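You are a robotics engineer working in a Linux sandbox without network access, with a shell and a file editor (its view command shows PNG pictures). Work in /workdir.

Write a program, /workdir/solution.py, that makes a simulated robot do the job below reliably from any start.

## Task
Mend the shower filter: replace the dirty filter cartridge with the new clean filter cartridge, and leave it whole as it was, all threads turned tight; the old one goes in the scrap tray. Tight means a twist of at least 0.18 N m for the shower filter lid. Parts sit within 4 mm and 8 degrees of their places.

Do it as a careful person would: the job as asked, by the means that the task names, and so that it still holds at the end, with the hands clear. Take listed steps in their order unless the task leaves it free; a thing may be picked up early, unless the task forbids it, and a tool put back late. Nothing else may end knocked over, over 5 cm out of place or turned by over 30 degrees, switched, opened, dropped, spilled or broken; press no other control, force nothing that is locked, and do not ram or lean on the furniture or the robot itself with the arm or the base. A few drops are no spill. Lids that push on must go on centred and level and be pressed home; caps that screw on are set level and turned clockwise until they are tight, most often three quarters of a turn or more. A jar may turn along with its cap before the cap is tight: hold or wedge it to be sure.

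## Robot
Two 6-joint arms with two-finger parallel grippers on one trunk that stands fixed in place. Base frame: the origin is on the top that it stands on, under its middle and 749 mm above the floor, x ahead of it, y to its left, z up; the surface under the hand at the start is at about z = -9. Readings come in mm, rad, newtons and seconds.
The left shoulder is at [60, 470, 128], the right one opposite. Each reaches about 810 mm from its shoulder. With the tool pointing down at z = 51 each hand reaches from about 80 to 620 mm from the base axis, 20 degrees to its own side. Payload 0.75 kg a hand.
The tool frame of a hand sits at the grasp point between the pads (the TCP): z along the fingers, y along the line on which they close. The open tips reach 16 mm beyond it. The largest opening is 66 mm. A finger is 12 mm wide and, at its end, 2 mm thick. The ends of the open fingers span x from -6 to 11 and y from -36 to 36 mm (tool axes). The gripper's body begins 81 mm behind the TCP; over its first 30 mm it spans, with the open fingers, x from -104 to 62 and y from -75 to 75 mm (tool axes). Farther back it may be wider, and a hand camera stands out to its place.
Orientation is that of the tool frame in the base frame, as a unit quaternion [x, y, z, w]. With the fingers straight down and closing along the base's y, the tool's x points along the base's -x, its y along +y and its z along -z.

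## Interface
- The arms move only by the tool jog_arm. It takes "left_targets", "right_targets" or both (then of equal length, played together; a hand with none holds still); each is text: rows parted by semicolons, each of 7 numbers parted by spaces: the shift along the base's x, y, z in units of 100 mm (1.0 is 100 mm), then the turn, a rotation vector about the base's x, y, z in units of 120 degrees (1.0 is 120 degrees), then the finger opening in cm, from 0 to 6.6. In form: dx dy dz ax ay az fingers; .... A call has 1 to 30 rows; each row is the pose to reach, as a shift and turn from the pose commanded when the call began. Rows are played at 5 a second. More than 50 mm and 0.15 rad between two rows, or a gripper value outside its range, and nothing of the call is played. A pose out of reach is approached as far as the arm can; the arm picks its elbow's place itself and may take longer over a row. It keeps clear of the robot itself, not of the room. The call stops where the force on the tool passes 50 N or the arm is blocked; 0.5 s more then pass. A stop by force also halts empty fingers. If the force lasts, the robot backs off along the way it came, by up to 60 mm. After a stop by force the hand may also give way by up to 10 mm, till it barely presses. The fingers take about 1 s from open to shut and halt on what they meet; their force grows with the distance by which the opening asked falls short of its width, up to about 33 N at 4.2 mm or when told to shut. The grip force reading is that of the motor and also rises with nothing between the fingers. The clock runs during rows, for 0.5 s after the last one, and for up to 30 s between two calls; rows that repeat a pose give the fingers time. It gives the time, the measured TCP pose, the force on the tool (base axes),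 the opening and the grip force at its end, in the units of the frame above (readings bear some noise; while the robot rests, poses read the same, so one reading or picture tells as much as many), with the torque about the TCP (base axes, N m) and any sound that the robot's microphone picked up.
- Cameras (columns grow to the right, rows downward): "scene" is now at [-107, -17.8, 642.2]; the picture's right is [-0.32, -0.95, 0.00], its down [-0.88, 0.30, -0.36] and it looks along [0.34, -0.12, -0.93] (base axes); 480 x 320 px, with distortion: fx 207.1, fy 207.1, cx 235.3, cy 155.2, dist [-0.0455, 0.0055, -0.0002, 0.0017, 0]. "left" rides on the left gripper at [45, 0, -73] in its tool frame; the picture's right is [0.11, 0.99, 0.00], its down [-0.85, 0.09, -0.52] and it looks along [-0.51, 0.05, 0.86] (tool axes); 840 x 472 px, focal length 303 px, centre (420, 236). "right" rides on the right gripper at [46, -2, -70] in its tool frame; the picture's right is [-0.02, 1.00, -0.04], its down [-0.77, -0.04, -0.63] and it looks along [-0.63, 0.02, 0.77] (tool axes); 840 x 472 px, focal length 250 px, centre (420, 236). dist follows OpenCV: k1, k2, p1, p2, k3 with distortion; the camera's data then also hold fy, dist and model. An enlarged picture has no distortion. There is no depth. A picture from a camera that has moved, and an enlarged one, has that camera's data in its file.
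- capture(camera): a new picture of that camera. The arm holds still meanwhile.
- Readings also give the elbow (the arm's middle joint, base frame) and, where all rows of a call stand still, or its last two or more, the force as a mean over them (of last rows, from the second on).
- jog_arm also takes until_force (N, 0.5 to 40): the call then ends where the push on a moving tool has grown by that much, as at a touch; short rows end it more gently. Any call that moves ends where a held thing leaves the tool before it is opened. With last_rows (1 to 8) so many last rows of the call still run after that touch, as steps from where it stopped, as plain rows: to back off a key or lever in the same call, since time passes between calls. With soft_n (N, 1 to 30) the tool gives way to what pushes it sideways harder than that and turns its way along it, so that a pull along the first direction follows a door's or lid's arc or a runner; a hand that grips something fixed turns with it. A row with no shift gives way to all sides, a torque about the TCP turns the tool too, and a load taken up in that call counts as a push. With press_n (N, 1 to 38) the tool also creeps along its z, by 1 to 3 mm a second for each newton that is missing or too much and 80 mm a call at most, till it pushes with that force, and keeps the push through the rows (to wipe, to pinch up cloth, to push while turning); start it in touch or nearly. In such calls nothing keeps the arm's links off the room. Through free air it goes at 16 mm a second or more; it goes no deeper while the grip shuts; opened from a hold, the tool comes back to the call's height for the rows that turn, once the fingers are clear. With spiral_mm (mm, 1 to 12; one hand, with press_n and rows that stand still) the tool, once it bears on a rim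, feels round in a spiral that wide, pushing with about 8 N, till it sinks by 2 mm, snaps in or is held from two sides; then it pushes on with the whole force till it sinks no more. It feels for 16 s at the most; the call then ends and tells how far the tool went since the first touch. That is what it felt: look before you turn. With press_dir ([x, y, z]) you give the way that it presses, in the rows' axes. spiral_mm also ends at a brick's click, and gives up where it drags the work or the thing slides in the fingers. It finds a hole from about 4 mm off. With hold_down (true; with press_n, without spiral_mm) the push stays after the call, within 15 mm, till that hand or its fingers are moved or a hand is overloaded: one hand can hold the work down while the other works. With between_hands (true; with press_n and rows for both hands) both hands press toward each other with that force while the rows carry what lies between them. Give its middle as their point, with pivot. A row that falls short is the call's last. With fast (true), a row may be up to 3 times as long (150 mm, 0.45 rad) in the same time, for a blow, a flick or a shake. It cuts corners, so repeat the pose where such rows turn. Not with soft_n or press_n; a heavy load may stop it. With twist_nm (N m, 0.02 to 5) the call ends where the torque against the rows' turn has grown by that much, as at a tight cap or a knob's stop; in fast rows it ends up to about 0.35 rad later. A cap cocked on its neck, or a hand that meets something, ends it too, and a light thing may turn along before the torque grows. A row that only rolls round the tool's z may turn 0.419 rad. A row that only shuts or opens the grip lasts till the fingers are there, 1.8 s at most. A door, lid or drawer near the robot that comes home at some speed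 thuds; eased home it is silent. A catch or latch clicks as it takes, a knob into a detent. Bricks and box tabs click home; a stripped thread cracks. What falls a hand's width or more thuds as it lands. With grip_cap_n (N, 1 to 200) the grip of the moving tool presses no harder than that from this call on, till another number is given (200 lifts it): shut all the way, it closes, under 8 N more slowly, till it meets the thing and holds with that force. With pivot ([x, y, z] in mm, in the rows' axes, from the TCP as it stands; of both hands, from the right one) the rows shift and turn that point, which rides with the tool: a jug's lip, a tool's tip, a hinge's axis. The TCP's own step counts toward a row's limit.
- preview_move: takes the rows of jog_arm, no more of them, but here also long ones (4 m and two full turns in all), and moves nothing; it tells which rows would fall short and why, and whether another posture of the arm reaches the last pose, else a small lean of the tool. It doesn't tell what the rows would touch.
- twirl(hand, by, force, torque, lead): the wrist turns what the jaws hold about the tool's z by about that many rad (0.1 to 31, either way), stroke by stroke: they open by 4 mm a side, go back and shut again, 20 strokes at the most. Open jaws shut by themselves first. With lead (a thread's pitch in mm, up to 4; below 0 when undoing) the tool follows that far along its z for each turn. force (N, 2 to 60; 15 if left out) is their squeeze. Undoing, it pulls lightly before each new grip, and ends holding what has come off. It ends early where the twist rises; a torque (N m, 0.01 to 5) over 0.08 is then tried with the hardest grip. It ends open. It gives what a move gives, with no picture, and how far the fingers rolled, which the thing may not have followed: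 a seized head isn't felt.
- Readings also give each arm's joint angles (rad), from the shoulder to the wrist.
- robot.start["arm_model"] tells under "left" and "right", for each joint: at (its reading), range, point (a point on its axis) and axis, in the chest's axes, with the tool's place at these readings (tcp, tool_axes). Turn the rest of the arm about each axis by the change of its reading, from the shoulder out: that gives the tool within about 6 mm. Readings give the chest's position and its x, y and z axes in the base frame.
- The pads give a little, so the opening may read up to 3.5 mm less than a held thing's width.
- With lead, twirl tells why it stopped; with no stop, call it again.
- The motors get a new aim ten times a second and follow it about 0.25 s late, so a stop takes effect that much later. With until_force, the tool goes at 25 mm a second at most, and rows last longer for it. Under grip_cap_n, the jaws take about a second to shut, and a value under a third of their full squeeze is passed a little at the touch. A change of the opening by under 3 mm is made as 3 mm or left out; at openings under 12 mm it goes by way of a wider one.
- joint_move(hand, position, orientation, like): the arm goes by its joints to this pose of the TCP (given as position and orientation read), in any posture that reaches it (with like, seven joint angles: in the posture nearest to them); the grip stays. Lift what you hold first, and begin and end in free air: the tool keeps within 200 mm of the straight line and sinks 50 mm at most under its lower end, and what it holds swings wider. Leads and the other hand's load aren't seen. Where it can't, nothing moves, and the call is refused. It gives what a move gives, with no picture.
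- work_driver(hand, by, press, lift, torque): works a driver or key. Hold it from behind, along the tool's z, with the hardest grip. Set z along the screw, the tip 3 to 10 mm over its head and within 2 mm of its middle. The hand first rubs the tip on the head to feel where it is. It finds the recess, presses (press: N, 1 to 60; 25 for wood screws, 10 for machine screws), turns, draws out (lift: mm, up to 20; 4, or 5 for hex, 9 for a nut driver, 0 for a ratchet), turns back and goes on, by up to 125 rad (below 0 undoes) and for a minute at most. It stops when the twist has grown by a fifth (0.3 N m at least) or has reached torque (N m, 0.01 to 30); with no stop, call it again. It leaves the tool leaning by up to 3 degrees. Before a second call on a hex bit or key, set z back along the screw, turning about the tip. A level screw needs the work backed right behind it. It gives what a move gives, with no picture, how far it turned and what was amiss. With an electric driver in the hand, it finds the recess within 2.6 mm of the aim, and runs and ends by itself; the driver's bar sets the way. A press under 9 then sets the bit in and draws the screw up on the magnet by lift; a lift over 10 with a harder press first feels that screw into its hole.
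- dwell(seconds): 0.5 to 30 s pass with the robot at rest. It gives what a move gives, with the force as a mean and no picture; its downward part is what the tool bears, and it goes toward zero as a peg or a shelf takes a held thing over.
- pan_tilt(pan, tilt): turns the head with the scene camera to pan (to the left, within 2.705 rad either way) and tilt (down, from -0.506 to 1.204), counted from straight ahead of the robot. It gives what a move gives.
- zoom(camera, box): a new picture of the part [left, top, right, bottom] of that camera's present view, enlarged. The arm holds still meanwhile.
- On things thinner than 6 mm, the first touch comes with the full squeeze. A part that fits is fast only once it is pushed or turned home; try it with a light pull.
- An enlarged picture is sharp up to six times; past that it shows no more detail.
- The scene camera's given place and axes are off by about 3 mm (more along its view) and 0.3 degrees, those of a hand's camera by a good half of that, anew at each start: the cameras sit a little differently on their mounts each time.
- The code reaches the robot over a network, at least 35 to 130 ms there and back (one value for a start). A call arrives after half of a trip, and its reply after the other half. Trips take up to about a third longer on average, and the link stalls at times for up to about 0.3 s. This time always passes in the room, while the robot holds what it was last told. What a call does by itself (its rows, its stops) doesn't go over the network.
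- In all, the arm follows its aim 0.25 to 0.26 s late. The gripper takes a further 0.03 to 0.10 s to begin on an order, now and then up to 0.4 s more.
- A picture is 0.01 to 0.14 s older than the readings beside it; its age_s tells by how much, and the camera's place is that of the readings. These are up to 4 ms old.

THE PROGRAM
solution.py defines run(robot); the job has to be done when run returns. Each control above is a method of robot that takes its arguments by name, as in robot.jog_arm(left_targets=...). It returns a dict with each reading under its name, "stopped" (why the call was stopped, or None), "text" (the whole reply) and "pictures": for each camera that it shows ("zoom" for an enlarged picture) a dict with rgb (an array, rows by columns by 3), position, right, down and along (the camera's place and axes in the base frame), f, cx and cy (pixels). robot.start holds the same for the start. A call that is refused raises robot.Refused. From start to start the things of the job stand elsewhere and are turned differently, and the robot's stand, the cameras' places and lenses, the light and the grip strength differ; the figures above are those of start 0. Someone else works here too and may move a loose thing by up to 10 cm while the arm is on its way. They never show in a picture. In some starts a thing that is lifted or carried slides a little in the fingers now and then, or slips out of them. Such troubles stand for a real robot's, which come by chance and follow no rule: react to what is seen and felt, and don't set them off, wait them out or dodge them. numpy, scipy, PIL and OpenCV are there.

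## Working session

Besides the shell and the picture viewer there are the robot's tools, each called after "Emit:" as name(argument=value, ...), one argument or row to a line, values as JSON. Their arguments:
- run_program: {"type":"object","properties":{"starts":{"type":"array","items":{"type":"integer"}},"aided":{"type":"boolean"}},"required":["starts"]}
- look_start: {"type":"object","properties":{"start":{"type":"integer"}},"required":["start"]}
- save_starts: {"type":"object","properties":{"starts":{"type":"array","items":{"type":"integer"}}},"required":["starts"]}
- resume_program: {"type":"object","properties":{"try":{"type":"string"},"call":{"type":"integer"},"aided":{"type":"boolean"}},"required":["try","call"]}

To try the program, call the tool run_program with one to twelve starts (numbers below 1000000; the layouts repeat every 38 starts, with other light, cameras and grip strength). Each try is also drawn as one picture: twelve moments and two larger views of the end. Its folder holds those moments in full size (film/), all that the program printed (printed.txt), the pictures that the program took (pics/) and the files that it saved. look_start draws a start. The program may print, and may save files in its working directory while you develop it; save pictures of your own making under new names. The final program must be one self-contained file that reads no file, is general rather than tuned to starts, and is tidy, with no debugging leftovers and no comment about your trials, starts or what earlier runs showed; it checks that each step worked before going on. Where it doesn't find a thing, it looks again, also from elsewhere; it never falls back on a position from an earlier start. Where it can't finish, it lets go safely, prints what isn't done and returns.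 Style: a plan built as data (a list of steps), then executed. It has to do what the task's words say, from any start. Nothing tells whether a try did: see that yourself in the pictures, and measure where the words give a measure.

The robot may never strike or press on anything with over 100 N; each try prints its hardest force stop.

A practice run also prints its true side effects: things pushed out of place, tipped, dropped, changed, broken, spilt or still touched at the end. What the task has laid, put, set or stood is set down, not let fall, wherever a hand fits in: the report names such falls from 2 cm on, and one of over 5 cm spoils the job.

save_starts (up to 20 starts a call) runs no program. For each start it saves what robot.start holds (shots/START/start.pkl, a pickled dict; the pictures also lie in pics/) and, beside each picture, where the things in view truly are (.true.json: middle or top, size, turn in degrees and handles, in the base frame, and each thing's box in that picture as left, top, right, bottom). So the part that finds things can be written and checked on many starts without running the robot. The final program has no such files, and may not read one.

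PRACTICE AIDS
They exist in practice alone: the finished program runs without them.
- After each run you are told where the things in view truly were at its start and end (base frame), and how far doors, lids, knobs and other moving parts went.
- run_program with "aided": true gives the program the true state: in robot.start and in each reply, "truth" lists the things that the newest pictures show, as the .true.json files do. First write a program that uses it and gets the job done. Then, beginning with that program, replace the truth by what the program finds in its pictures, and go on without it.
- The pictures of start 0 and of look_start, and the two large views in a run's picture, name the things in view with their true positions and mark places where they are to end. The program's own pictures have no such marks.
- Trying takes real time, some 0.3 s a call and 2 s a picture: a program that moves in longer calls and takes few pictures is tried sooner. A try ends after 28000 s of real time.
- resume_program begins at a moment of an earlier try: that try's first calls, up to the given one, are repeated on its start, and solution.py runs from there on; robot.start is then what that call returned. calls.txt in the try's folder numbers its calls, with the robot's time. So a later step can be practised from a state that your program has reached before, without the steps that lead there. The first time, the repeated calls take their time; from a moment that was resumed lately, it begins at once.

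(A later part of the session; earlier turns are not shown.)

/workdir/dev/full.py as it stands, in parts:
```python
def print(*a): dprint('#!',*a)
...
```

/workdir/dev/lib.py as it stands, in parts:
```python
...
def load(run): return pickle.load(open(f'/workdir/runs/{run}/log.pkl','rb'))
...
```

```bash
cd /workdir && cat src/i_repair.py src/y_run.py; cat dev/spy.py dev/full.py dev/mk.sh
```

```text
# -------------------------------------------------------------- the repair

THREAD_PITCH, THREAD_TURNS = 2.0, 3.6
TIGHT_TWIST = 0.18      # N m
FULL_TURN = 2 * math.pi


class Repair(Handler):
    """The steps of the repair, and the skills that the lid's thread calls for."""

    def __init__(self, robot):
        super().__init__(robot)
        self.calibrated = []    # the sides that are
        self.hold = None        # how the housing is being held
        self.home = None        # the site where the filter stood before it was moved for room
        self.idle_twists = []   # what the wrist reads as it turns in free air
        self.slippery = False   # the fingers have slipped on the lid's nipple
        self.tight = False
        self.inspected = False

    # -- holding and turning

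    def holder_room(self, hold):
        grip = side_grip(self.scene.body(self.scene.housing), hold.axes)
        postures = [hold.holder.solve(pose) for pose in (grip, grip.backed(STAND_OFF))]
        return [solid for joints in postures if joints is not None for solid in hold.holder.solids(joints, WIDE_OPEN)]

    def make_room(self):
        """Move a loose part, or else the filter, so that both hands can get at the filter."""
        scene, planner, housing = self.scene, self.planner, self.scene.body(self.scene.housing)
        for part in (scene.clean, scene.lid):
            hold = None if part.fitted else planner.hold(but=(part,))
            if hold:
                return self.shift(part, planner.spots(part, scene.body(part).foot, self.holder_room(hold))[:40], TILTS)
        spots = (spot for spot in planner.spots(scene.housing, housing.foot, room=15)
                 if all(planner.hold(replace(housing, foot=spot + 8 * heading(angle))) for angle in (0, 2.1, 4.2)))
        self.home = self.home or scene.housing.site
        self.shift(scene.housing, list(itertools.islice(spots, 3)), (0,))

    def plan_hold(self):
        hold = self.hold or self.planner.hold()
        if hold is None:
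            self.make_room()
            hold = self.planner.hold()
        if hold is None:
            raise Trouble("there is no room to hold the filter")
        return hold

    def hold_housing(self, hold):
        arm, scene = hold.holder, self.scene

        def grip():
            return side_grip(scene.body(scene.housing), hold.axes)

        if self.hold:
            return
        self.park(hold.turner)
        arm.fingers(WIDE_OPEN)
        self.travel(arm, grip().backed(STAND_OFF).shifted(30 * UP))
        self.make_sure_nothing_moved()
        scene.expect(arm.side, scene.housing)
        arm.settle(grip().backed(STAND_OFF - 5), 1.5, height_within=2.5)
        scene.expect(arm.side, scene.housing)
        self.at_work.append(arm)
        arm.settle(grip(), 1.3)
        self.shut_on(arm, 2 * WALL_R, "housing")
        arm.bear(-3 * UP)
        self.hold = hold
        scene.note_standing(scene.housing, scene.body(scene.housing).foot)
        scene.expect(arm.side, scene.housing)

    def release_housing(self):
        arm, scene, self.hold = self.hold.holder, self.scene, None
        self.withdraw(arm)
        scene.note_standing(scene.housing, scene.body(scene.housing).foot)
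        scene.expect(arm.side, scene.housing)

    def roll_to(self, arm, azimuth):
        """The roll that takes the hand, over the lid, to this azimuth."""
        joints = arm.solve(lid_grip(self.scene.body(self.scene.lid), azimuth))
        if joints is None:
            raise Trouble("the lid is out of reach")
        return joints[5] - arm.joints[5]

    def grip_lid(self, hold, azimuth):
        """Grip the lid on the housing anew, at this azimuth."""
        arm, scene = hold.turner, self.scene
        lid = scene.body(scene.lid)
        if arm in self.at_work:
            gripped = arm.pose.apply(PAD)
            self.withdraw(arm, max(lid.top[2] - gripped[2], 0) + 16)
            arm.fingers(opening_for(LID))
            arm.roll(self.roll_to(arm, azimuth))
            self.idle_twists.append(abs(arm.twist))
            lid = replace(lid, foot=np.r_[gripped[:2], lid.foot[2]])
        else:
            arm.fingers(opening_for(LID))
            self.travel(arm, lid_grip(lid, azimuth).backed(STAND_OFF))
            scene.expect(arm.side, scene.lid)
            lid = scene.body(scene.lid)
            arm.line(lid_grip(lid, azimuth).backed(18))
        view, fit = scene.glance(arm.side, scene.housing, lid, 8.0)
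        if fit is None:
            raise Trouble("the lid is not where it was left")
        lid = fit.body.moved(view.to_camera.inverse())
        if degrees_between(lid.axis, UP) > 8:
            scene.note(scene.lid, body=lid)
            raise Trouble("the lid sits askew")
        lid = replace(lid, foot=lid.top - LID_H * lid.scale * UP, axis=UP)
        scene.lid.raised = (lid.foot[2] - self.calibration.table) / lid.scale
        self.at_work.append(arm)
        arm.settle(lid_grip(lid, azimuth), 0.7 if hold.wide else 1.0)
        if hold.wide:
            arm.fingers(WIDE_OPEN)
            arm.settle(lid_grip(lid, azimuth, True), 2.0)
        self.shut_on(arm, 2 * (LID_R if hold.wide else NIPPLE_R), "lid")

    def twist(self, arm):
        """The clockwise twist that the hand puts on the lid, without the wrist's own friction."""
        return arm.twist - np.mean([0.1, *self.idle_twists])

    def stroke(self, hold, azimuth):
        """Turn the gripped lid along its thread, to this azimuth or till it will not go further down.
        Gives the turns made."""
        arm, lid = hold.turner, self.scene.body(self.scene.lid)
        angle = self.roll_to(arm, azimuth)
        centring = (lid.top - arm.pose.apply(PAD)) * [1, 1, 0]
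        arm.bear(0.5 * centring + (0.5 if angle < 0 else -2.5) * UP)
        pieces = max(1, math.ceil(angle / (0.04 if hold.wide else 0.8)))
        for count in range(1, pieces + 1):
            arm.roll(angle / pieces, -THREAD_PITCH * angle / pieces / FULL_TURN)
            if self.twist(arm) > 1.15 * TIGHT_TWIST:
                break
        return abs(angle) * count / pieces / FULL_TURN

    def resists(self, hold):
        """Turn the gripped lid on in short steps; tells whether it holds out against more than the twist asked."""
        hard = 0
        for _ in range(16 if hold.wide else 8):
            hold.turner.roll(0.025 if hold.wide else 0.07)
            hard += self.twist(hold.turner) > (1.8 if hold.wide else 1.3) * TIGHT_TWIST
            if hold.wide and hard == 3:
                break
        return hard >= 3

    def comes_off(self, arm):
        """Try the gripped lid with a light pull."""
        start = arm.pose
        arm.bear(12 * UP)
        if arm.pose.p[2] > start.p[2] + 8:
            return True
        arm.line(start, touching=True)
        return False

    def unscrew(self, hold):
        """Turn the lid off its thread and lift it."""
        lid, first = self.scene.lid, self.planner.widened(hold) if self.slippery else hold
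        self.grip_lid(first, first.least)
        stuck_below = min(lid.raised + 1, LID_SEAT + 4)
        turns = self.stroke(first, first.most)
        while turns < THREAD_TURNS or not self.comes_off(hold.turner):
            self.grip_lid(hold, hold.least)
            if turns > THREAD_TURNS + 2 or turns > 1.3 and lid.raised < stuck_below:
                self.slippery = True
                raise Trouble("the lid does not come off")
            turns += self.stroke(hold, hold.most)
        self.scene.note(lid, body=grip_on(self.scene.body(lid)), hand=hold.turner)
        self.lift(lid)

    # -- the steps

    def survey(self):
        scene = self.scene
        for arm in self.arms.values():
            arm.glide(arm.solve(self.rest_pose(arm)))
        self.rig.turn_head(0.0, 1.2)
        scene.map_table(scene.view("scene", WORKSPACE))
        self.find_missing_parts()
        self.look_from_all_round(lambda camera: scene.find_tray(scene.view(camera, WORKSPACE)), "scrap tray")

    def calibrate(self):
        """Look at the filter with each hand from several postures."""
        scene = self.scene
        for side in SIDES[len(self.calibrated):]:
            arm, looks = self.arms[side], 0
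            for pitch, swing, roll in ((50, 0, 0), (45, 0.6, 0), (45, -0.6, 0), (85, 0, -1.3), (65, 0, 1.3),
                                       (45, 0, -1.3), (40, 0, 1.3), (30, 0.5, 0), (30, -0.5, 0), (30, 0, 0)):
                middle = scene.body(scene.housing).middle
                pose = Pose(middle, tool_axes(bearing(side, middle) + swing, pitch) @ about(2, roll))
                pose = pose.backed(135 if looks else 200)
                if looks < 5 and self.planner.room_at(arm, pose, WIDE_OPEN, self.planner.obstacles(arm=arm)) > 25:
                    self.travel(arm, pose, 30.0)
                    self.make_sure_nothing_moved()
                    looks += scene.sight(side, scene.housing)
            self.park(arm)
            if not looks:
                raise Trouble(f"the {side} camera has not seen the filter")
            self.calibrated.append(side)

    def take_lid_off(self):
        lid, hold = self.scene.lid, self.plan_hold()
        self.hold_housing(hold)
        if lid.fitted:
            self.unscrew(hold)
        else:
            self.pick(lid, Transfer(hold.turner, 0, (hold.least + hold.most) / 2, None))
        self.set_aside(lid, self.holder_room(hold))
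        self.release_housing()

    def scrap_dirty_cartridge(self):
        scene = self.scene
        transfer = self.make_ready(scene.dirty, scene.ground(scene.tray.pose.p), TILTS)
        self.pick(scene.dirty, transfer)
        self.set_down(scene.dirty, transfer.place)

    def fit_clean_cartridge(self):
        scene, part = self.scene, self.scene.clean
        transfer = self.make_ready(part, scene.body(scene.housing).at(FLOOR_H), TILTS)
        self.pick(part, transfer)
        arm, azimuth = transfer.arm, self.carry(part, transfer.place)
        scene.expect(arm.side, scene.housing)
        housing = scene.body(scene.housing)
        arm.settle(self.poised(part, housing.top + 6 * UP, azimuth), 1.0, part.body.foot, 2.5)
        if self.lower(part, housing.top[2] - 5) > 2:
            raise Trouble("the cartridge has met the housing's rim")
        arm.settle(self.poised(part, housing.at(FLOOR_H + 20), azimuth), 1.3, part.body.foot, 3.0)
        scene.check_grip(part)
        if self.lower(part, housing.at(FLOOR_H)[2]) > 3:
            raise Trouble("the cartridge does not go down into its seat")
        scene.note(part, True, FLOOR_H)
        self.withdraw(arm)
        scene.expect(arm.side, scene.housing)

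    def put_lid_on(self):
        scene, hold = self.scene, self.plan_hold()
        arm, lid = hold.turner, scene.lid
        transfer = self.make_ready(lid, scene.body(scene.housing).at(HOUSING_H), (0,), (arm.side,),
                                   self.holder_room(hold))
        self.hold_housing(hold)
        self.pick(lid, transfer)
        rim = scene.body(scene.housing).at(HOUSING_H)
        self.carry(lid, rim, hold.most)
        for offset in [ORIGIN] + [1.8 * heading(angle) for angle in range(6)]:
            arm.settle(self.poised(lid, rim + offset + 4 * UP, hold.most), 0.6, lid.body.foot, 2.0)
            self.lower(lid, rim[2] - 5)
            scene.check_grip(lid)
            if scene.body(lid).foot[2] < rim[2] - 2.5:
                return scene.note(lid, True, HOUSING_H - 4.5)
        raise Trouble("the lid does not go over the housing's neck")

    def tighten_lid(self):
        lid, hold = self.scene.lid, self.plan_hold()
        self.hold_housing(hold)
        arm, turns, turns_when_down = hold.turner, 0.0, 0.0
        if self.slippery and lid.raised < LID_SEAT + 1:
            hold = self.planner.widened(hold)
        if arm not in self.at_work:
            self.grip_lid(hold, hold.most)
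        while True:
            made = self.stroke(hold, hold.least)
            turns, turns_when_down = turns + made, turns_when_down + made * (lid.raised < LID_SEAT + 1.5)
            stiff = self.twist(arm) > TIGHT_TWIST
            self.grip_lid(hold, hold.most)
            if stiff and self.resists(hold):
                break
            if turns_when_down > 1.5 or turns > THREAD_TURNS + 4:
                self.slippery = True
                raise Trouble("the lid does not come tight")
        self.release(arm)
        self.withdraw(arm)
        self.release_housing()
        if lid.raised > LID_SEAT + 1.5:
            self.take_lid_off()
            raise Trouble("the lid had jammed short of its seat")
        self.tight = True

    def put_filter_back(self):
        scene = self.scene
        home = self.calibration.standing(CLOSED_FILTER, self.home)
        if self.planner.clearance([Solid.rod(home.at(10), home.top, home.radius)],
                                  scene.solids(but=(scene.housing,)) + [scene.tray]) > 0:
            self.shift(scene.housing, [home.foot], (0,))
        self.home = None

    def inspect(self):
        self.clear_hands()
        self.scene.review()
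        self.scene.expect("scene", self.scene.housing)
        self.inspected = True

    def lid_is_off(self):
        return not self.planner.is_on_housing(self.scene.body(self.scene.lid))

    def dirty_is_scrapped(self):
        body = self.scene.body(self.scene.dirty)
        return self.scene.in_tray(body.foot) and self.scene.in_tray(body.middle)

    # -- getting over troubles

    def empty_hands(self):
        for part in self.scene.parts:
            if part.hand:
                self.lift(part)
                self.set_aside(part)

    def clear_hands(self):
        self.hold = None
        for arm in self.at_work[::-1]:
            self.withdraw(arm)
        for arm in sorted(self.arms.values(), key=lambda arm: -arm.pose.p[2]):
            self.park(arm)

    def recover(self):
        """Bring the hands to rest, empty, and find out where everything is."""
        if self.scene.tray is not None:
            self.empty_hands()
            self.clear_hands()
            self.scene.review()
            self.find_missing_parts()

    def ground_load(self):
        """Lower what is still held until it rests on whatever is under it."""
        for part in self.scene.parts:
            if part.hand:
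                for _ in range(25):
                    if self.lower(part, self.scene.body(part).foot[2] - 6) > 0:
                        break
                self.scene.note(part)

    def give_up(self):
        for action in (self.empty_hands, self.ground_load, self.clear_hands):
            with contextlib.suppress(Trouble):
                action()


# ---------------------------------------------------------------- the plan

TRIES = 8       # for each step


@dataclass(frozen=True)
class Step:
    aim: str
    act: Callable
    is_done: Callable


PLAN = [
    Step("find the filter, the clean cartridge and the scrap tray", Repair.survey,
         lambda job: job.scene.tray is not None),
    Step("calibrate both arms on the filter", Repair.calibrate,
         lambda job: len(job.calibrated) == len(SIDES)),
    Step("unscrew the lid and stand it aside", Repair.take_lid_off,
         lambda job: job.lid_is_off() or job.scene.clean.fitted and job.scene.lid.fitted),
    Step("put the dirty cartridge in the scrap tray", Repair.scrap_dirty_cartridge,
         Repair.dirty_is_scrapped),
    Step("seat the clean cartridge in the housing", Repair.fit_clean_cartridge,
         lambda job: job.scene.clean.fitted),
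    Step("set the lid level on its thread", Repair.put_lid_on,
         lambda job: job.scene.lid.fitted),
    Step("turn the lid tight", Repair.tighten_lid,
         lambda job: job.tight),
    Step("stand the filter back where it was", Repair.put_filter_back,
         lambda job: job.home is None),
    Step("clear the hands and look the work over", Repair.inspect,
         lambda job: job.inspected),
]


def run(robot):
    """Work on the first step that isn't done, until all are or one has failed too often."""
    job, tries = Repair(robot), collections.Counter()
    step, troubled = PLAN[0], False
    while tries[step] < TRIES:
        try:
            if troubled:
                job.recover()
            step, troubled = next((step for step in PLAN if not step.is_done(job)), None), False
            if step is None:
                print("Done: the clean cartridge is in, the lid is tight and the dirty cartridge is in the tray.")
                return
            step.act(job)
        except Trouble as trouble:
            print(f"While trying to {step.aim}: {trouble}.")
            troubled = True
        tries[step] += 1
    job.give_up()
    print("Not done: " + "; ".join(left.aim for left in PLAN[PLAN.index(step):]) + ".")


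import builtins, pickle, traceback
np.set_printoptions(precision=1,suppress=True,linewidth=200)
_out=open('out.txt','w')
def dprint(*a): builtins.print(*a,file=_out,flush=True)
class Spy:
    def __init__(s,robot):
        global SPY; SPY=s
        s.r=robot; s.start=robot.start; s.Refused=robot.Refused; s.n=0; s.last=robot.start; s.T={}; s.shown={}
        s.note(robot.start)
    def note(s,r):
        for t in r.get('truth',[]):
            if 'centre' in t: s.T[t['name'].replace('shower filter ','').split()[0]]=t
        o=''
        for k,t in s.T.items():
            v='%d,%d,%d y%d t%d'%(*t['centre'],t['yaw'],t['tilt'])
            if s.shown.get(k)!=v: s.shown[k]=v; o+=f' | {k[:5]} {v}'
        return o
    def __getattr__(s,name):
        def f(**k):
            r=getattr(s.r,name)(**k); s.n+=1
            if 't' in r: s.last=r
            o=f'  {s.n} {name[:4]} '+' '.join(f'{a}={np.round(b,2) if isinstance(b,(float,list)) else b}' for a,b in k.items() if 'targets' not in a and a not in('box','like','orientation'))
            for h in ('left','right'):
                if h+'_targets' in k:
                    rows=k[h+'_targets'].split(';'); w=np.array(rows[-1].split(),float); o+='%s n%d d(%.1f %.1f %.1f) r%.0f'%(h[0].upper(),len(rows),*w[:3]*100,np.linalg.norm(w[3:6])*120)
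                    if 't' in r: o+=' > (%.1f %.1f %.1f) q%.2f F(%.0f %.0f %.0f) T%.2f w%.1f'%(*r[h+'_position'],r[h+'_joint angles'][6],*r[h+'_ft_force'],r[h+'_wrist_torque'][2],r[h+'_gripper_width'])
            ex={a:b for a,b in r.items() if a not in s.KEYS and 'allow' not in a and 'mean' not in a and 'times' not in a and not a.startswith(('left_','right_'))}
            if r['stopped']: o+=f' STOP {r["stopped"]}'
            if ex: o+=f' EXTRA {ex}'
            dprint(o+s.note(r))
            return r
        return f
    KEYS={'stopped','text','t','chest position','chest axes','head pan, tilt','pictures','truth','taken','arm_model','stops so far'}

def keep(obj,rig,name='state'):
    r=rig.robot; rig.robot=None
    def flat(o,seen):
        for g in ('CARTRIDGE','LID','EMPTY_HOUSING','OPEN_FILTER','CLOSED_FILTER'):
            if o is globals()[g]: return ('G',g)
        if isinstance(o,(list,tuple)) and not hasattr(o,'_fields'): return ('L',type(o).__name__,[flat(x,seen) for x in o])
        if isinstance(o,dict): return ('D',{k:flat(v,seen) for k,v in o.items()})
        if hasattr(o,'__dict__') and type(o).__name__ in globals():
            if id(o) in seen: return ('R',id(o))
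            seen[id(o)]=o; return ('O',type(o).__name__,id(o),{k:flat(v,seen) for k,v in o.__dict__.items() if k not in('rgb','dx','dy')})
        return ('V',o)
    pickle.dump(flat(obj,{}),open(name+'.pkl','wb')); rig.robot=r
def restore(path):
    def build(f,seen):
        if f[0]=='G': return globals()[f[1]]
        if f[0]=='L': return (list if f[1]=='list' else tuple)([build(x,seen) for x in f[2]])
        if f[0]=='D': return {k:build(v,seen) for k,v in f[1].items()}
        if f[0]=='R': return seen[f[1]]
        if f[0]=='O':
            o=object.__new__(globals()[f[1]]); seen[f[2]]=o
            o.__dict__.update({k:build(v,seen) for k,v in f[3].items()}); return o
        return f[1]
    return build(pickle.load(open(path,'rb')),{})

def hook(cls,name,before=None,after=None):
    if not hasattr(cls,name): return
    f=getattr(cls,name)
    def g(*a,**k):
        if before: dprint(before(*a,**k))
        r=f(*a,**k)
        if after: dprint(after(r,*a,**k))
        return r
    setattr(cls,name,g)
def terr(S,part,body=None):
    k={'filter':'housing'}.get(part.name,part.name.split()[0]); t=SPY.T.get(k)
    if not t or not part.known: return ''
    b=body or S.body(part); c=b.at(39) if k=='housing' else b.middle
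    return ' err %s'%(c-t['centre'])
_fit=View.fit
def _f(s,*a,**k):
    global LASTFIT; r=_fit(s,*a,**k); LASTFIT='none' if r is None else 'q%.2f pl%.1f~%.1f'%(r.quality,r.body.play,r.play_sd); return r
View.fit=_f
_search=View.search; REC=open('fits.pkl','wb')
def _se(s,b,reach):
    global LASTFIT; r=_search(s,b,reach); LASTFIT='none' if r is None else 'q%.2f pl%.1f~%.1f'%(r.quality,r.body.play,r.play_sd)
    record(s,b,reach,r and r.body); return r
def record(s,b,reach,r):
    nm=lambda b:b and ([g for g in ('CARTRIDGE','LID','EMPTY_HOUSING','OPEN_FILTER','CLOSED_FILTER') if b.shape is globals()[g]][0],b.foot,b.axis,b.scale,b.play)
    pickle.dump(dict(n=SPY.n,cam=s.camera,jpg=cv2.imencode('.jpg',s.rgb.astype(np.uint8),[1,97,cv2.IMWRITE_JPEG_SAMPLING_FACTOR,cv2.IMWRITE_JPEG_SAMPLING_FACTOR_444])[1],f=s.f,c=s.centre,joints=s.joints,rp=(s.read_pose.p,s.read_pose.R),tc=(s.to_camera.p,s.to_camera.R),
        bl=[(x.pose.p,x.pose.R,x.half,x.is_round) for x in s.blockers],b=nm(b),reach=reach,r=nm(r),T=dict(SPY.T)),REC); REC.flush()
View.search=_se
_refit=View.refit
def _re(s,b,tool):
    global LASTFIT; r=_refit(s,b,tool); LASTFIT='none' if r is None else 'q%.2f'%r.quality
    record(s,b,(tool.p,tool.R),r and r.body); return r
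View.refit=_re
_su=Calibration.surprise; SU=[]
def _s(s,x): r=_su(s,x); SU.append(round(r,1)); return r
Calibration.surprise=_s
def _sight(r,S,cam,part,*a):
    o=f' sight {cam} {part.name} {r} {LASTFIT} su{SU}'+terr(S,S.whole(part)); SU.clear(); return o
hook(Scene,'sight',after=_sight)
hook(Scene,'find',after=lambda r,S,cam,part:f'# find {cam} {part.name} {r}'+terr(S,part))
hook(Scene,'review',after=lambda r,S:'# review MOVED' if r else ' review ok')
hook(Scene,'check_grip',after=lambda r,S,p:f' grip {p.name} {LASTFIT} top{p.body.top} ax{np.degrees(p.body.axis[:2])}'+terr(S,p))
hook(Handler,'lower',after=lambda r,J,p,l:f'# lower {p.name} {r:.1f}'+terr(J.scene,p))
hook(Handler,'pick',before=lambda J,p,t:f'# pick {p.name} {t.arm.side} tilt {t.tilt}')
hook(Repair,'hold_housing',before=lambda J,h:f'# hold {h.holder.side} range {h.most-h.least:.1f}')
hook(Repair,'grip_lid',after=lambda r,J,h,az:f' regrip {LASTFIT} play {(J.scene.lid.raised-LID_SEAT)*J.calibration.scale:.1f}')
hook(Repair,'comes_off',after=lambda r,J,a:f'# comes_off {r}')
hook(Repair,'release_housing',after=lambda r,J:f'# released {LASTFIT}')
TW=[]; _tw=Repair.twist
def _t(s,a): r=_tw(s,a); TW.append(int(100*r)); return r
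Repair.twist=_t
def _res(r,J,h): o=f'# resists {r} wide {h.wide} idle {np.mean(J.idle_twists):.2f} {TW}'; TW.clear(); return o
hook(Repair,'resists',after=_res)
def showcal(c):
    sd=np.sqrt(np.diag(c.spread))
    dprint('# table %.1f~%.1f scale %.3f'%(c.table,sd[0],c.scale),*['%s %s~%s'%(h[0],np.degrees(c.x[c.OFFSETS[h]]),np.degrees(sd[c.OFFSETS[h]])) for h in SIDES])
def print(*a): dprint('#!',*a)
def _wrap(st):
    def act(job):
        global JOB; JOB=job
        dprint('## ',st.act.__name__,SPY.n,SPY.last['t']); keep(job,job.rig,'s%d'%SPY.n); st.act(job)
        if st.act.__name__ in('calibrate','put_lid_on'): showcal(job.calibration)
    return Step(st.aim,act,st.is_done)
PLAN=[_wrap(s) for s in PLAN]
_run=run
def run(robot):
    robot=Spy(robot)
    try: _run(robot)
    except Exception: dprint('#! CRASH',traceback.format_exc()[-900:].replace('\n','\n#'))
    dprint('#= calls',robot.n,'t',robot.last['t'],'cpu %.0f'%__import__('time').process_time())
#!/bin/sh
cd /workdir; cat src/[a-y]_*.py dev/spy.py dev/$1.py > solution.py; python3 -m py_compile solution.py
```

```bash
cd /workdir && ls dev runs | head -150 | tr '\n' ' '; ls shots | wc -l; cat dev/lib.py dev/showfit.py dev/rep.py dev/ed.py
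```

```text
dev: base.py carve.py ctl.py ctl2.py ctl3.py ctl4.py ed.py exp1.py exp10.py exp11.py exp12.py exp2.py exp3.py exp4.py exp5.py exp6.py exp7.py exp8.py exp9.py fitk.py fitk2.py full.py kin.py leaf.py lib.py m0.png m12.png m24.png m36.png maps.pkl mk.sh mont.py nk.py pl1.py rep.py showfit.py spy.py survey.pkl sv0.py sv1.py sv2.py t1.py t2.py t_008_zoom.png t_048_right.png t_091_left.png t_143_left.png tab.py tex1.py  runs: 002_start1 004_start0 005_start0 006_start1 006_start12 006_start39 006_start9 007_start1 008_start1 008_start2 009_start1 010_start1 011_start1 012_start1 013_start1 014_start1 015_start1 016_start1 017_start1 018_start1 019_start1 020_start12 020_start2 021_start0 021_start1 021_start10 021_start11 021_start2 021_start3 021_start4 021_start5 021_start6 021_start7 021_start8 021_start9 022_start12 022_start13 022_start14 022_start15 022_start16 022_start17 022_start18 022_start19 022_start20 022_start21 022_start22 022_start25 023_start27 023_start28 023_start29 023_start31 023_start34 023_start36 024_start1 025_start1 025_start8 026_start1 026_start14 026_start3 026_start8 027_start8 028_start8 029_start8 030_start1 031_start1 031_start14 031_start3 031_start8 032_start0 032_start10 032_start11 032_start12 032_start13 032_start14 032_start2 032_start4 032_start5 032_start6 032_start7 032_start9 38
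import glob,pickle,json,sys
for _f in sorted(glob.glob('/workdir/src/[a-y]_*.py')): exec(compile(open(_f).read(),_f,'exec'))
np.set_printoptions(precision=2,suppress=True,linewidth=200)
def load(run): return pickle.load(open(f'/workdir/runs/{run}/log.pkl','rb'))
def truths(st,log=()):
    T={}
    for r in [st]+[l[2] for l in log]:
        for t in r.get('truth',[]):
            if 'centre' in t: T.setdefault(t['name'].replace('shower filter ','').split()[0],t)
    return T
def draw(view,bodies,size=400,text=''):
    pts=[view.pixels(b.outline(np.zeros(3))[0]) for b in bodies]
    P=np.clip(np.vstack(pts),0,view.size); c=(P.min(0)+P.max(0))/2; h=max(20,(P.max(0)-P.min(0)).max()*.6); k=size/2/h
    M=np.array([[k,0,size/2-k*c[0]],[0,k,size/2-k*c[1]]])
    im=cv2.warpAffine((255*(view.rgb[...,::-1]/255)**.7).astype(np.uint8),M,(size,size),flags=cv2.INTER_CUBIC)
    for p,col in zip(pts[::-1],((0,255,0),(0,0,255),(0,255,255))):
        for u,v in p@M[:,:2].T+M[:,2]:
            if 0<=u<size-1 and 0<=v<size-1: im[int(round(v)),int(round(u))]=col
    cv2.putText(im,text,(2,14),0,.45,(0,255,255),1)
    return im
def sheet(ims,cols,out='/workdir/dev/v.png'):
    ims=list(ims); ims+= [np.zeros_like(ims[0])]*(-len(ims)%cols)
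    cv2.imwrite(out,np.vstack([np.hstack(ims[i:i+cols]) for i in range(0,len(ims),cols)]))
def getq(l,h):
    if h=='scene': return None
    q=np.array(l[h+'_joint angles'])[[0,1,3,4,5,6]]
    return q*[-1,1,1,-1,1,-1] if h=='left' else q
def showcal(c):
    sd=np.sqrt(np.diag(c.spread))
    print('table %.2f+-%.2f scale %.4f+-%.4f'%(c.table,sd[0],c.scale,sd[1]),'sites',c.x[38:],'scene',c.x[2:5],np.degrees(c.x[5:8]))
    for h in SIDES: print(h,np.degrees(c.x[c.OFFSETS[h]]),'+-',np.degrees(sd[c.OFFSETS[h]]),c.x[c.SHIFT[h]],'cam',c.x[c.MOUNT[h]][:3])

def fits(run):
    f=open(f'/workdir/runs/{run}/fits.pkl','rb')
    while True:
        try: d=pickle.load(f)
        except EOFError: return
        R=d['rp'][1]; v=View(dict(rgb=cv2.imdecode(d['jpg'],1),f=d['f'],cx=d['c'][0],cy=d['c'][1],position=d['rp'][0],right=R[:,0],down=R[:,1],along=R[:,2]),d['cam'],d['joints'])
        v.to_camera=Pose(*d['tc']); v.blockers=[Solid(Pose(p,R),h,r) for p,R,h,r in d['bl']]
        mk=lambda b:b and Body(globals()[b[0]],*b[1:])
        d.update(v=v,name=d['b'][0],b=mk(d['b']),r=mk(d['r'])); yield d
exec(open('/workdir/dev/lib.py').read())
# usage: showfit.py cols size run:n,n,.. ...
ims=[]
for a in sys.argv[3:]:
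    run,ns=a.split(':'); ns=[int(n) for n in ns.split(',')]
    for d,v,b,r in fits(run):
        if d['n'] in ns: ims.append(draw(v,[b]+([r] if r else []),int(sys.argv[2]),f"{run} {d['n']} {d['cam']}"))
sheet(ims,int(sys.argv[1]))
import sys,glob,re
for pat in sys.argv[1:]:
  for d in sorted(glob.glob(f'/workdir/runs/{pat}*'),key=lambda d:(d.split('_')[0],int(d.split('start')[1]))):
    L=open(d+'/out.txt').read().split('\n'); o=[]
    for l in L:
        if l.startswith('# hold') and l[7:8]+l[-3:] not in o: o.append(l[7:8]+l[-3:])
        elif l.startswith('# pick'): w=l.split(); o.append(w[2][:3]+w[-3][0].upper()+w[-1])
        elif l.startswith('# resists'): v=eval(l[l.index('['):]); o.append(('W' if 'wide True' in l else '')+l[10]+str(sorted(v[-8:])[-3]))
        elif l.startswith('# released'): o.append(l.split()[-1].split('~')[0])
        elif l.startswith('# review MOVED'): o.append('MOVED')
        elif l.startswith('# find') and 'False' in l: o.append('NOFIND')
        elif l.startswith('# comes_off False'): o.append('STUCK')
        elif l.startswith('#! While'): o.append('\n   !%s %s'%(n,l.split(': ',1)[1][:110]))
        elif l.startswith('#! Done'): o.append('DONE')
        elif l.startswith('#!'): o.append('\n   '+l[:60])
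        elif l.startswith('#='): o.append(l[9:])
        elif 'Error' in l: o.append(l)
        elif re.match(r'  \d+ ',l):
            n=l.split()[0]
            if 'EXTRA' in l: o.append('\n   X%s %s'%(n,l[l.index('EXTRA')+6:][:100]))
        elif l.startswith(' sight') and 'False' in l: o.append('nosee'+n)
    print(d.split('/')[-1],*o)
def sub(path, old, new):
    path='/workdir/'+path; s=open(path).read(); assert s.count(old)==1,(path,old[:50],s.count(old)); open(path,'w').write(s.replace(old,new))
def cut(path, a, b, new):
    path='/workdir/'+path; s=open(path).read(); i=s.index(a); j=s.index(b,i) if b else len(s); open(path,'w').write(s[:i]+new+s[j:])
```

```bash
cd /workdir && grep -v '^  ' runs/032_start10/out.txt | head -50; grep -n STOP runs/032_start10/out.txt | head -4
```

```text
##  survey 0 0.0
 sight scene filter True q0.79 pl0.5~0.6 su[1.9] err [-7.4 -3.7  0.7]
# find scene filter True err [-7.4 -3.7  0.7]
 sight scene clean cartridge True q0.83 pl0.0~1.5 su[1.7] err [-7.  -2.6  0.7]
# find scene clean cartridge True err [-7.  -2.6  0.7]
##  calibrate 12 3.9
 review ok
 sight left filter True q0.72 pl0.3~0.3 su[1.1] err [-8.1 -2.  -2. ]
 review ok
 sight left filter True q0.67 pl0.1~0.2 su[2.5] err [-9.1 -1.3 -1.1]
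 review ok
 sight left filter True q0.64 pl1.0~0.3 su[3.1] err [-7.1 -3.2 -4.3]
 review ok
 sight left filter True q0.55 pl-0.4~0.2 su[0.9] err [-7.3 -3.  -4.2]
 review ok
 sight left filter True q0.56 pl-0.1~0.2 su[1.3] err [-7.9 -2.6 -3.6]
 review ok
 sight right filter True q0.77 pl0.1~0.3 su[1.0] err [-7.9 -3.  -4.4]
 review ok
 sight right filter True q0.69 pl-0.0~0.2 su[2.4] err [-6.8 -2.4 -4.4]
 review ok
 sight right filter True q0.65 pl-0.7~0.2 su[2.7] err [-6.8 -2.5 -4.5]
 review ok
 sight right filter True q0.66 pl1.4~0.9 su[1.1] err [-6.6 -2.3 -4.3]
 review ok
 sight right filter True q0.66 pl1.2~0.4 su[2.5] err [-6.9 -2.2 -4.1]
# table -9.8~2.8 scale 0.968 l [ 0.1  0.6  0.3 -1.9 -0.1  0.6]~[0.6 0.2 0.3 0.1 0.2 0.4] r [0.3 0.2 0.1 0.3 0.4 2.6]~[0.9 0.2 0.2 0.1 0.2 0.4]
##  take_lid_off 56 67.4
# hold left range 5.4
#! While trying to unscrew the lid and stand it aside: the left arm was held up: stopped (left hand): the arm was blocked (upper arm on something outside); the commanded pose is now the measured one.
 review ok
##  take_lid_off 61 75.0
# hold left range 5.4
#! While trying to unscrew the lid and stand it aside: the left arm was held up: stopped (left hand): the arm was blocked (upper arm on something outside); the commanded pose is now the measured one.
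 review ok
##  take_lid_off 66 83.1
# hold left range 5.4
#! While trying to unscrew the lid and stand it aside: the left arm was held up: stopped (left hand): the arm was blocked (upper arm on something outside); the commanded pose is now the measured one.
 review ok
##  take_lid_off 71 91.2
# hold left range 5.4
#! While trying to unscrew the lid and stand it aside: the left arm was held up: stopped (left hand): the arm was blocked (upper arm on something outside); the commanded pose is now the measured one.
 review ok
##  take_lid_off 76 99.3
# hold left range 5.4
#! While trying to unscrew the lid and stand it aside: the left arm was held up: stopped (left hand): the arm was blocked (upper arm on something outside); the commanded pose is now the measured one.
 review ok
##  take_lid_off 81 107.3
# hold left range 5.4
#! While trying to unscrew the lid and stand it aside: the left arm was held up: stopped (left hand): the arm was blocked (upper arm on something outside); the commanded pose is now the measured one.
87:  58 join hand=left position=[113.1 363.  288. ] STOP stopped (left hand): the arm was blocked (upper arm on something outside); the commanded pose is now the measured one EXTRA {'the left upper arm leant on something, up to 69 N': '', 'hardest press of base, trunk or arm so far': '57 N', 'stopped (left hand)': 'the arm was blocked (upper arm on something outside); the commanded pose is now the measured one'}
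96:  63 join hand=left position=[114.5 363.9 286.3] STOP stopped (left hand): the arm was blocked (upper arm on something outside); the commanded pose is now the measured one EXTRA {'the left upper arm leant on something, up to 71 N': '', 'hardest press of base, trunk or arm so far': '57 N', 'stopped (left hand)': 'the arm was blocked (upper arm on something outside); the commanded pose is now the measured one'}
105:  68 join hand=left position=[114.1 363.5 287. ] STOP stopped (left hand): the arm was blocked (upper arm on something outside); the commanded pose is now the measured one EXTRA {'the left upper arm leant on something, up to 75 N': '', 'hardest press of base, trunk or arm so far': '64 N', 'stopped (left hand)': 'the arm was blocked (upper arm on something outside); the commanded pose is now the measured one'}
114:  73 join hand=left position=[114.8 363.4 287.2] STOP stopped (left hand): the arm was blocked (upper arm on something outside); the commanded pose is now the measured one EXTRA {'the left upper arm leant on something, up to 71 N': '', 'hardest press of base, trunk or arm so far': '64 N', 'stopped (left hand)': 'the arm was blocked (upper arm on something outside); the commanded pose is now the measured one'}
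```

```bash
cd /workdir && cat dev/pl1.py dev/sv2.py | head -90; ls runs/032_start10 | head -30; python3 -c "
import pickle
d=pickle.load(open('dev/maps.pkl','rb')); print(type(d), len(d))
" 2>&1 | tail -1; python3 - <<'E'
import pickle,numpy as np
for s in range(38):
    d=pickle.load(open(f'/workdir/shots/{s}/start.pkl','rb'))
    print(s,np.round(d['left_position']).astype(int).tolist(),np.round(d['right_position']).astype(int).tolist(),end=' | ')
E
```

```text
__name__='x'
exec(open('/workdir/dev/sv2.py').read())
M=pickle.load(open('/workdir/dev/maps.pkl','rb'))
def world(n):
    rig,S=make(n); T=D[n]['T']; c=rig.calibration; c.x[0]=T['clean']['foot_top_z'][0]; c.x[1]=T['clean']['size'][2]/95
    S.inland=M[n][0]; so=[Solid(Pose(p,R),h) for p,R,h in M[n][1]]; S.boards=so[:-1]; S.tray=so[-1]
    S.note_standing(S.housing,np.array(T['housing']['centre'])); S.note_standing(S.clean,np.array(T['clean']['centre']))
    return rig,S,Planner(S)
def hs(h): return 'none' if h is None else '%s az%.0f sw%.0f range %.1f'%(h.holder.side,np.degrees(math.atan2(*h.axes[1::-1,2])),np.degrees(wrap(math.atan2(*h.axes[1::-1,2])-bearing(h.holder.side,H.foot))),h.most-h.least)
def ts(t): return 'none' if t is None else '%s%d'%(t.arm.side[0],t.tilt)
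for n in sorted(D):
    rig,S,P=world(n); t=time.time(); H=S.body(S.housing); h=P.hold(); o=f'{n} s{H.scale:.2f} {H.foot[:2]} {hs(h)}'
    if h is None:
        o+=' | w/o clean: '+hs(P.hold(but=(S.clean,)))
        for p in P.spots(S.housing,H.foot,room=12):
            h=P.hold(replace(H,foot=p))
            if h: o+=f' | at {p[:2]} {hs(h)}'; S.note_standing(S.housing,p); H=S.body(S.housing); break
    o+=' old '+ts(P.transfer(S.dirty,[S.ground(S.tray.pose.p)],(0,15,30,45)))+' new '+ts(P.transfer(S.clean,[H.at(14)],(0,15,30,45)))
    print(o,'%.1fs'%(time.time()-t))
exec(open('/workdir/dev/lib.py').read())
import time
D=pickle.load(open('/workdir/dev/survey.pkl','rb'))
class Fake:
    Refused=KeyError
    def __init__(s,d): s.start=d['start']
def make(n):
    d=D[n]; rig=Rig(Fake(d))
    for a in rig.arms.values(): a.take(d['last'])
    rig.lenses['scene']=View(d['pics'][0],'scene'); V=[View(p,'scene') for p in d['pics'][1:8]]
    def picture(cam,points,margin=0):
        if points is WORKSPACE: return V[0]
        return min(V[1:],key=lambda v:np.abs((v.pixels(v.read_pose.inverse().apply(np.array(points)))-v.size/2)/v.size).max())
    rig.picture=picture
    return rig,Scene(rig)
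if __name__=='__main__':
  ims=[]; out={}
  for n in sorted(D):
    rig,S=make(n); T=D[n]['T']; t=time.time()
    S.map_table(S.view('scene',WORKSPACE)); ok=[S.find('scene',S.housing),S.find('scene',S.clean),S.find_tray(S.view('scene',WORKSPACE))]
    o=f'{n} {"" if all(ok) else ok} '
    if ok[0] and ok[1]: o+='%s %s s%.3f z%.0f'%((S.body(S.housing).foot[:2]-T['housing']['centre'][:2]).round(),(S.body(S.clean).foot[:2]-T['clean']['centre'][:2]).round(),rig.calibration.scale-T['clean']['size'][2]/95,rig.calibration.table-T['clean']['foot_top_z'][0])
    if ok[2] and 'scrap' in T: o+=' tray %s %s'%((S.tray.pose.p[:2]-T['scrap']['centre'][:2]).round(),2*S.tray.half[:2]-T['scrap']['size'][:2])
    print(o,len(S.boards),'%.1fs'%(time.time()-t))
    v=S.view('scene',WORKSPACE); im=np.ascontiguousarray(sample(v.rgb,v.pixels(v.to_camera.apply(MAP)))[...,::-1]).astype(np.uint8)
    im[(S.inland>0)&(S.inland<5)]=(0,255,0)
    for s in S.solids()+S.tray_walls(): im[np.abs(s.distance(MAP+UP*5))<2]=(0,0,255)
    ims.append(im[::-1,::-1]); out[n]=(S.inland,[(b.pose.p,b.pose.R,b.half) for b in S.boards+[S.tray]])
  sheet(ims,6); pickle.dump(out,open('/workdir/dev/maps.pkl','wb'))
calls.txt
film
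film.png
fits.pkl
out.txt
pics
printed.txt
s0.pkl
s12.pkl
s56.pkl
s61.pkl
s66.pkl
s71.pkl
s76.pkl
s81.pkl
s86.pkl
s91.pkl
solution.py
<class 'dict'> 30
0 [394, 468, 202] [301, -350, 344] | 1 [348, 232, 246] [342, -81, 245] | 2 [301, 334, 307] [394, -470, 202] | 3 [394, 470, 202] [282, -310, 354] | 4 [288, 12, 233] [423, -332, 235] | 5 [326, 427, 310] [395, -470, 202] | 6 [300, 469, 315] [304, -392, 321] | 7 [310, 171, 276] [323, -140, 231] | 8 [396, 469, 289] [298, -386, 296] | 9 [319, 152, 274] [327, -132, 259] | 10 [396, 472, 301] [366, -439, 307] | 11 [324, 140, 236] [277, -76, 274] | 12 [334, 358, 286] [394, -470, 202] | 13 [396, 471, 278] [353, -402, 284] | 14 [355, 384, 282] [394, -470, 202] | 15 [304, 471, 350] [395, -468, 202] | 16 [287, 27, 239] [271, -229, 310] | 17 [294, 197, 303] [281, -57, 264] | 18 [328, 446, 269] [394, -469, 202] | 19 [347, 448, 334] [394, -470, 202] | 20 [300, 448, 275] [394, -470, 202] | 21 [349, 52, 242] [308, -173, 243] | 22 [394, 471, 202] [276, -316, 354] | 23 [323, 143, 254] [335, -107, 233] | 24 [304, 323, 318] [286, -16, 228] | 25 [396, 468, 291] [288, -393, 297] | 26 [287, 30, 252] [366, -295, 255] | 27 [275, 398, 281] [395, -469, 202] | 28 [395, 430, 261] [395, -470, 202] | 29 [279, 313, 336] [394, -471, 202] | 30 [323, 267, 284] [286, -17, 236] | 31 [320, 421, 280] [394, -470, 202] | 32 [335, 109, 227] [297, -191, 278] | 33 [434, 386, 240] [285, -32, 238] | 34 [323, 482, 319] [394, -471, 202] | 35 [286, 29, 235] [351, -225, 237] | 36 [314, 162, 234] [280, -62, 276] | 37 [319, 412, 282] [394, -471, 202] | 
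```

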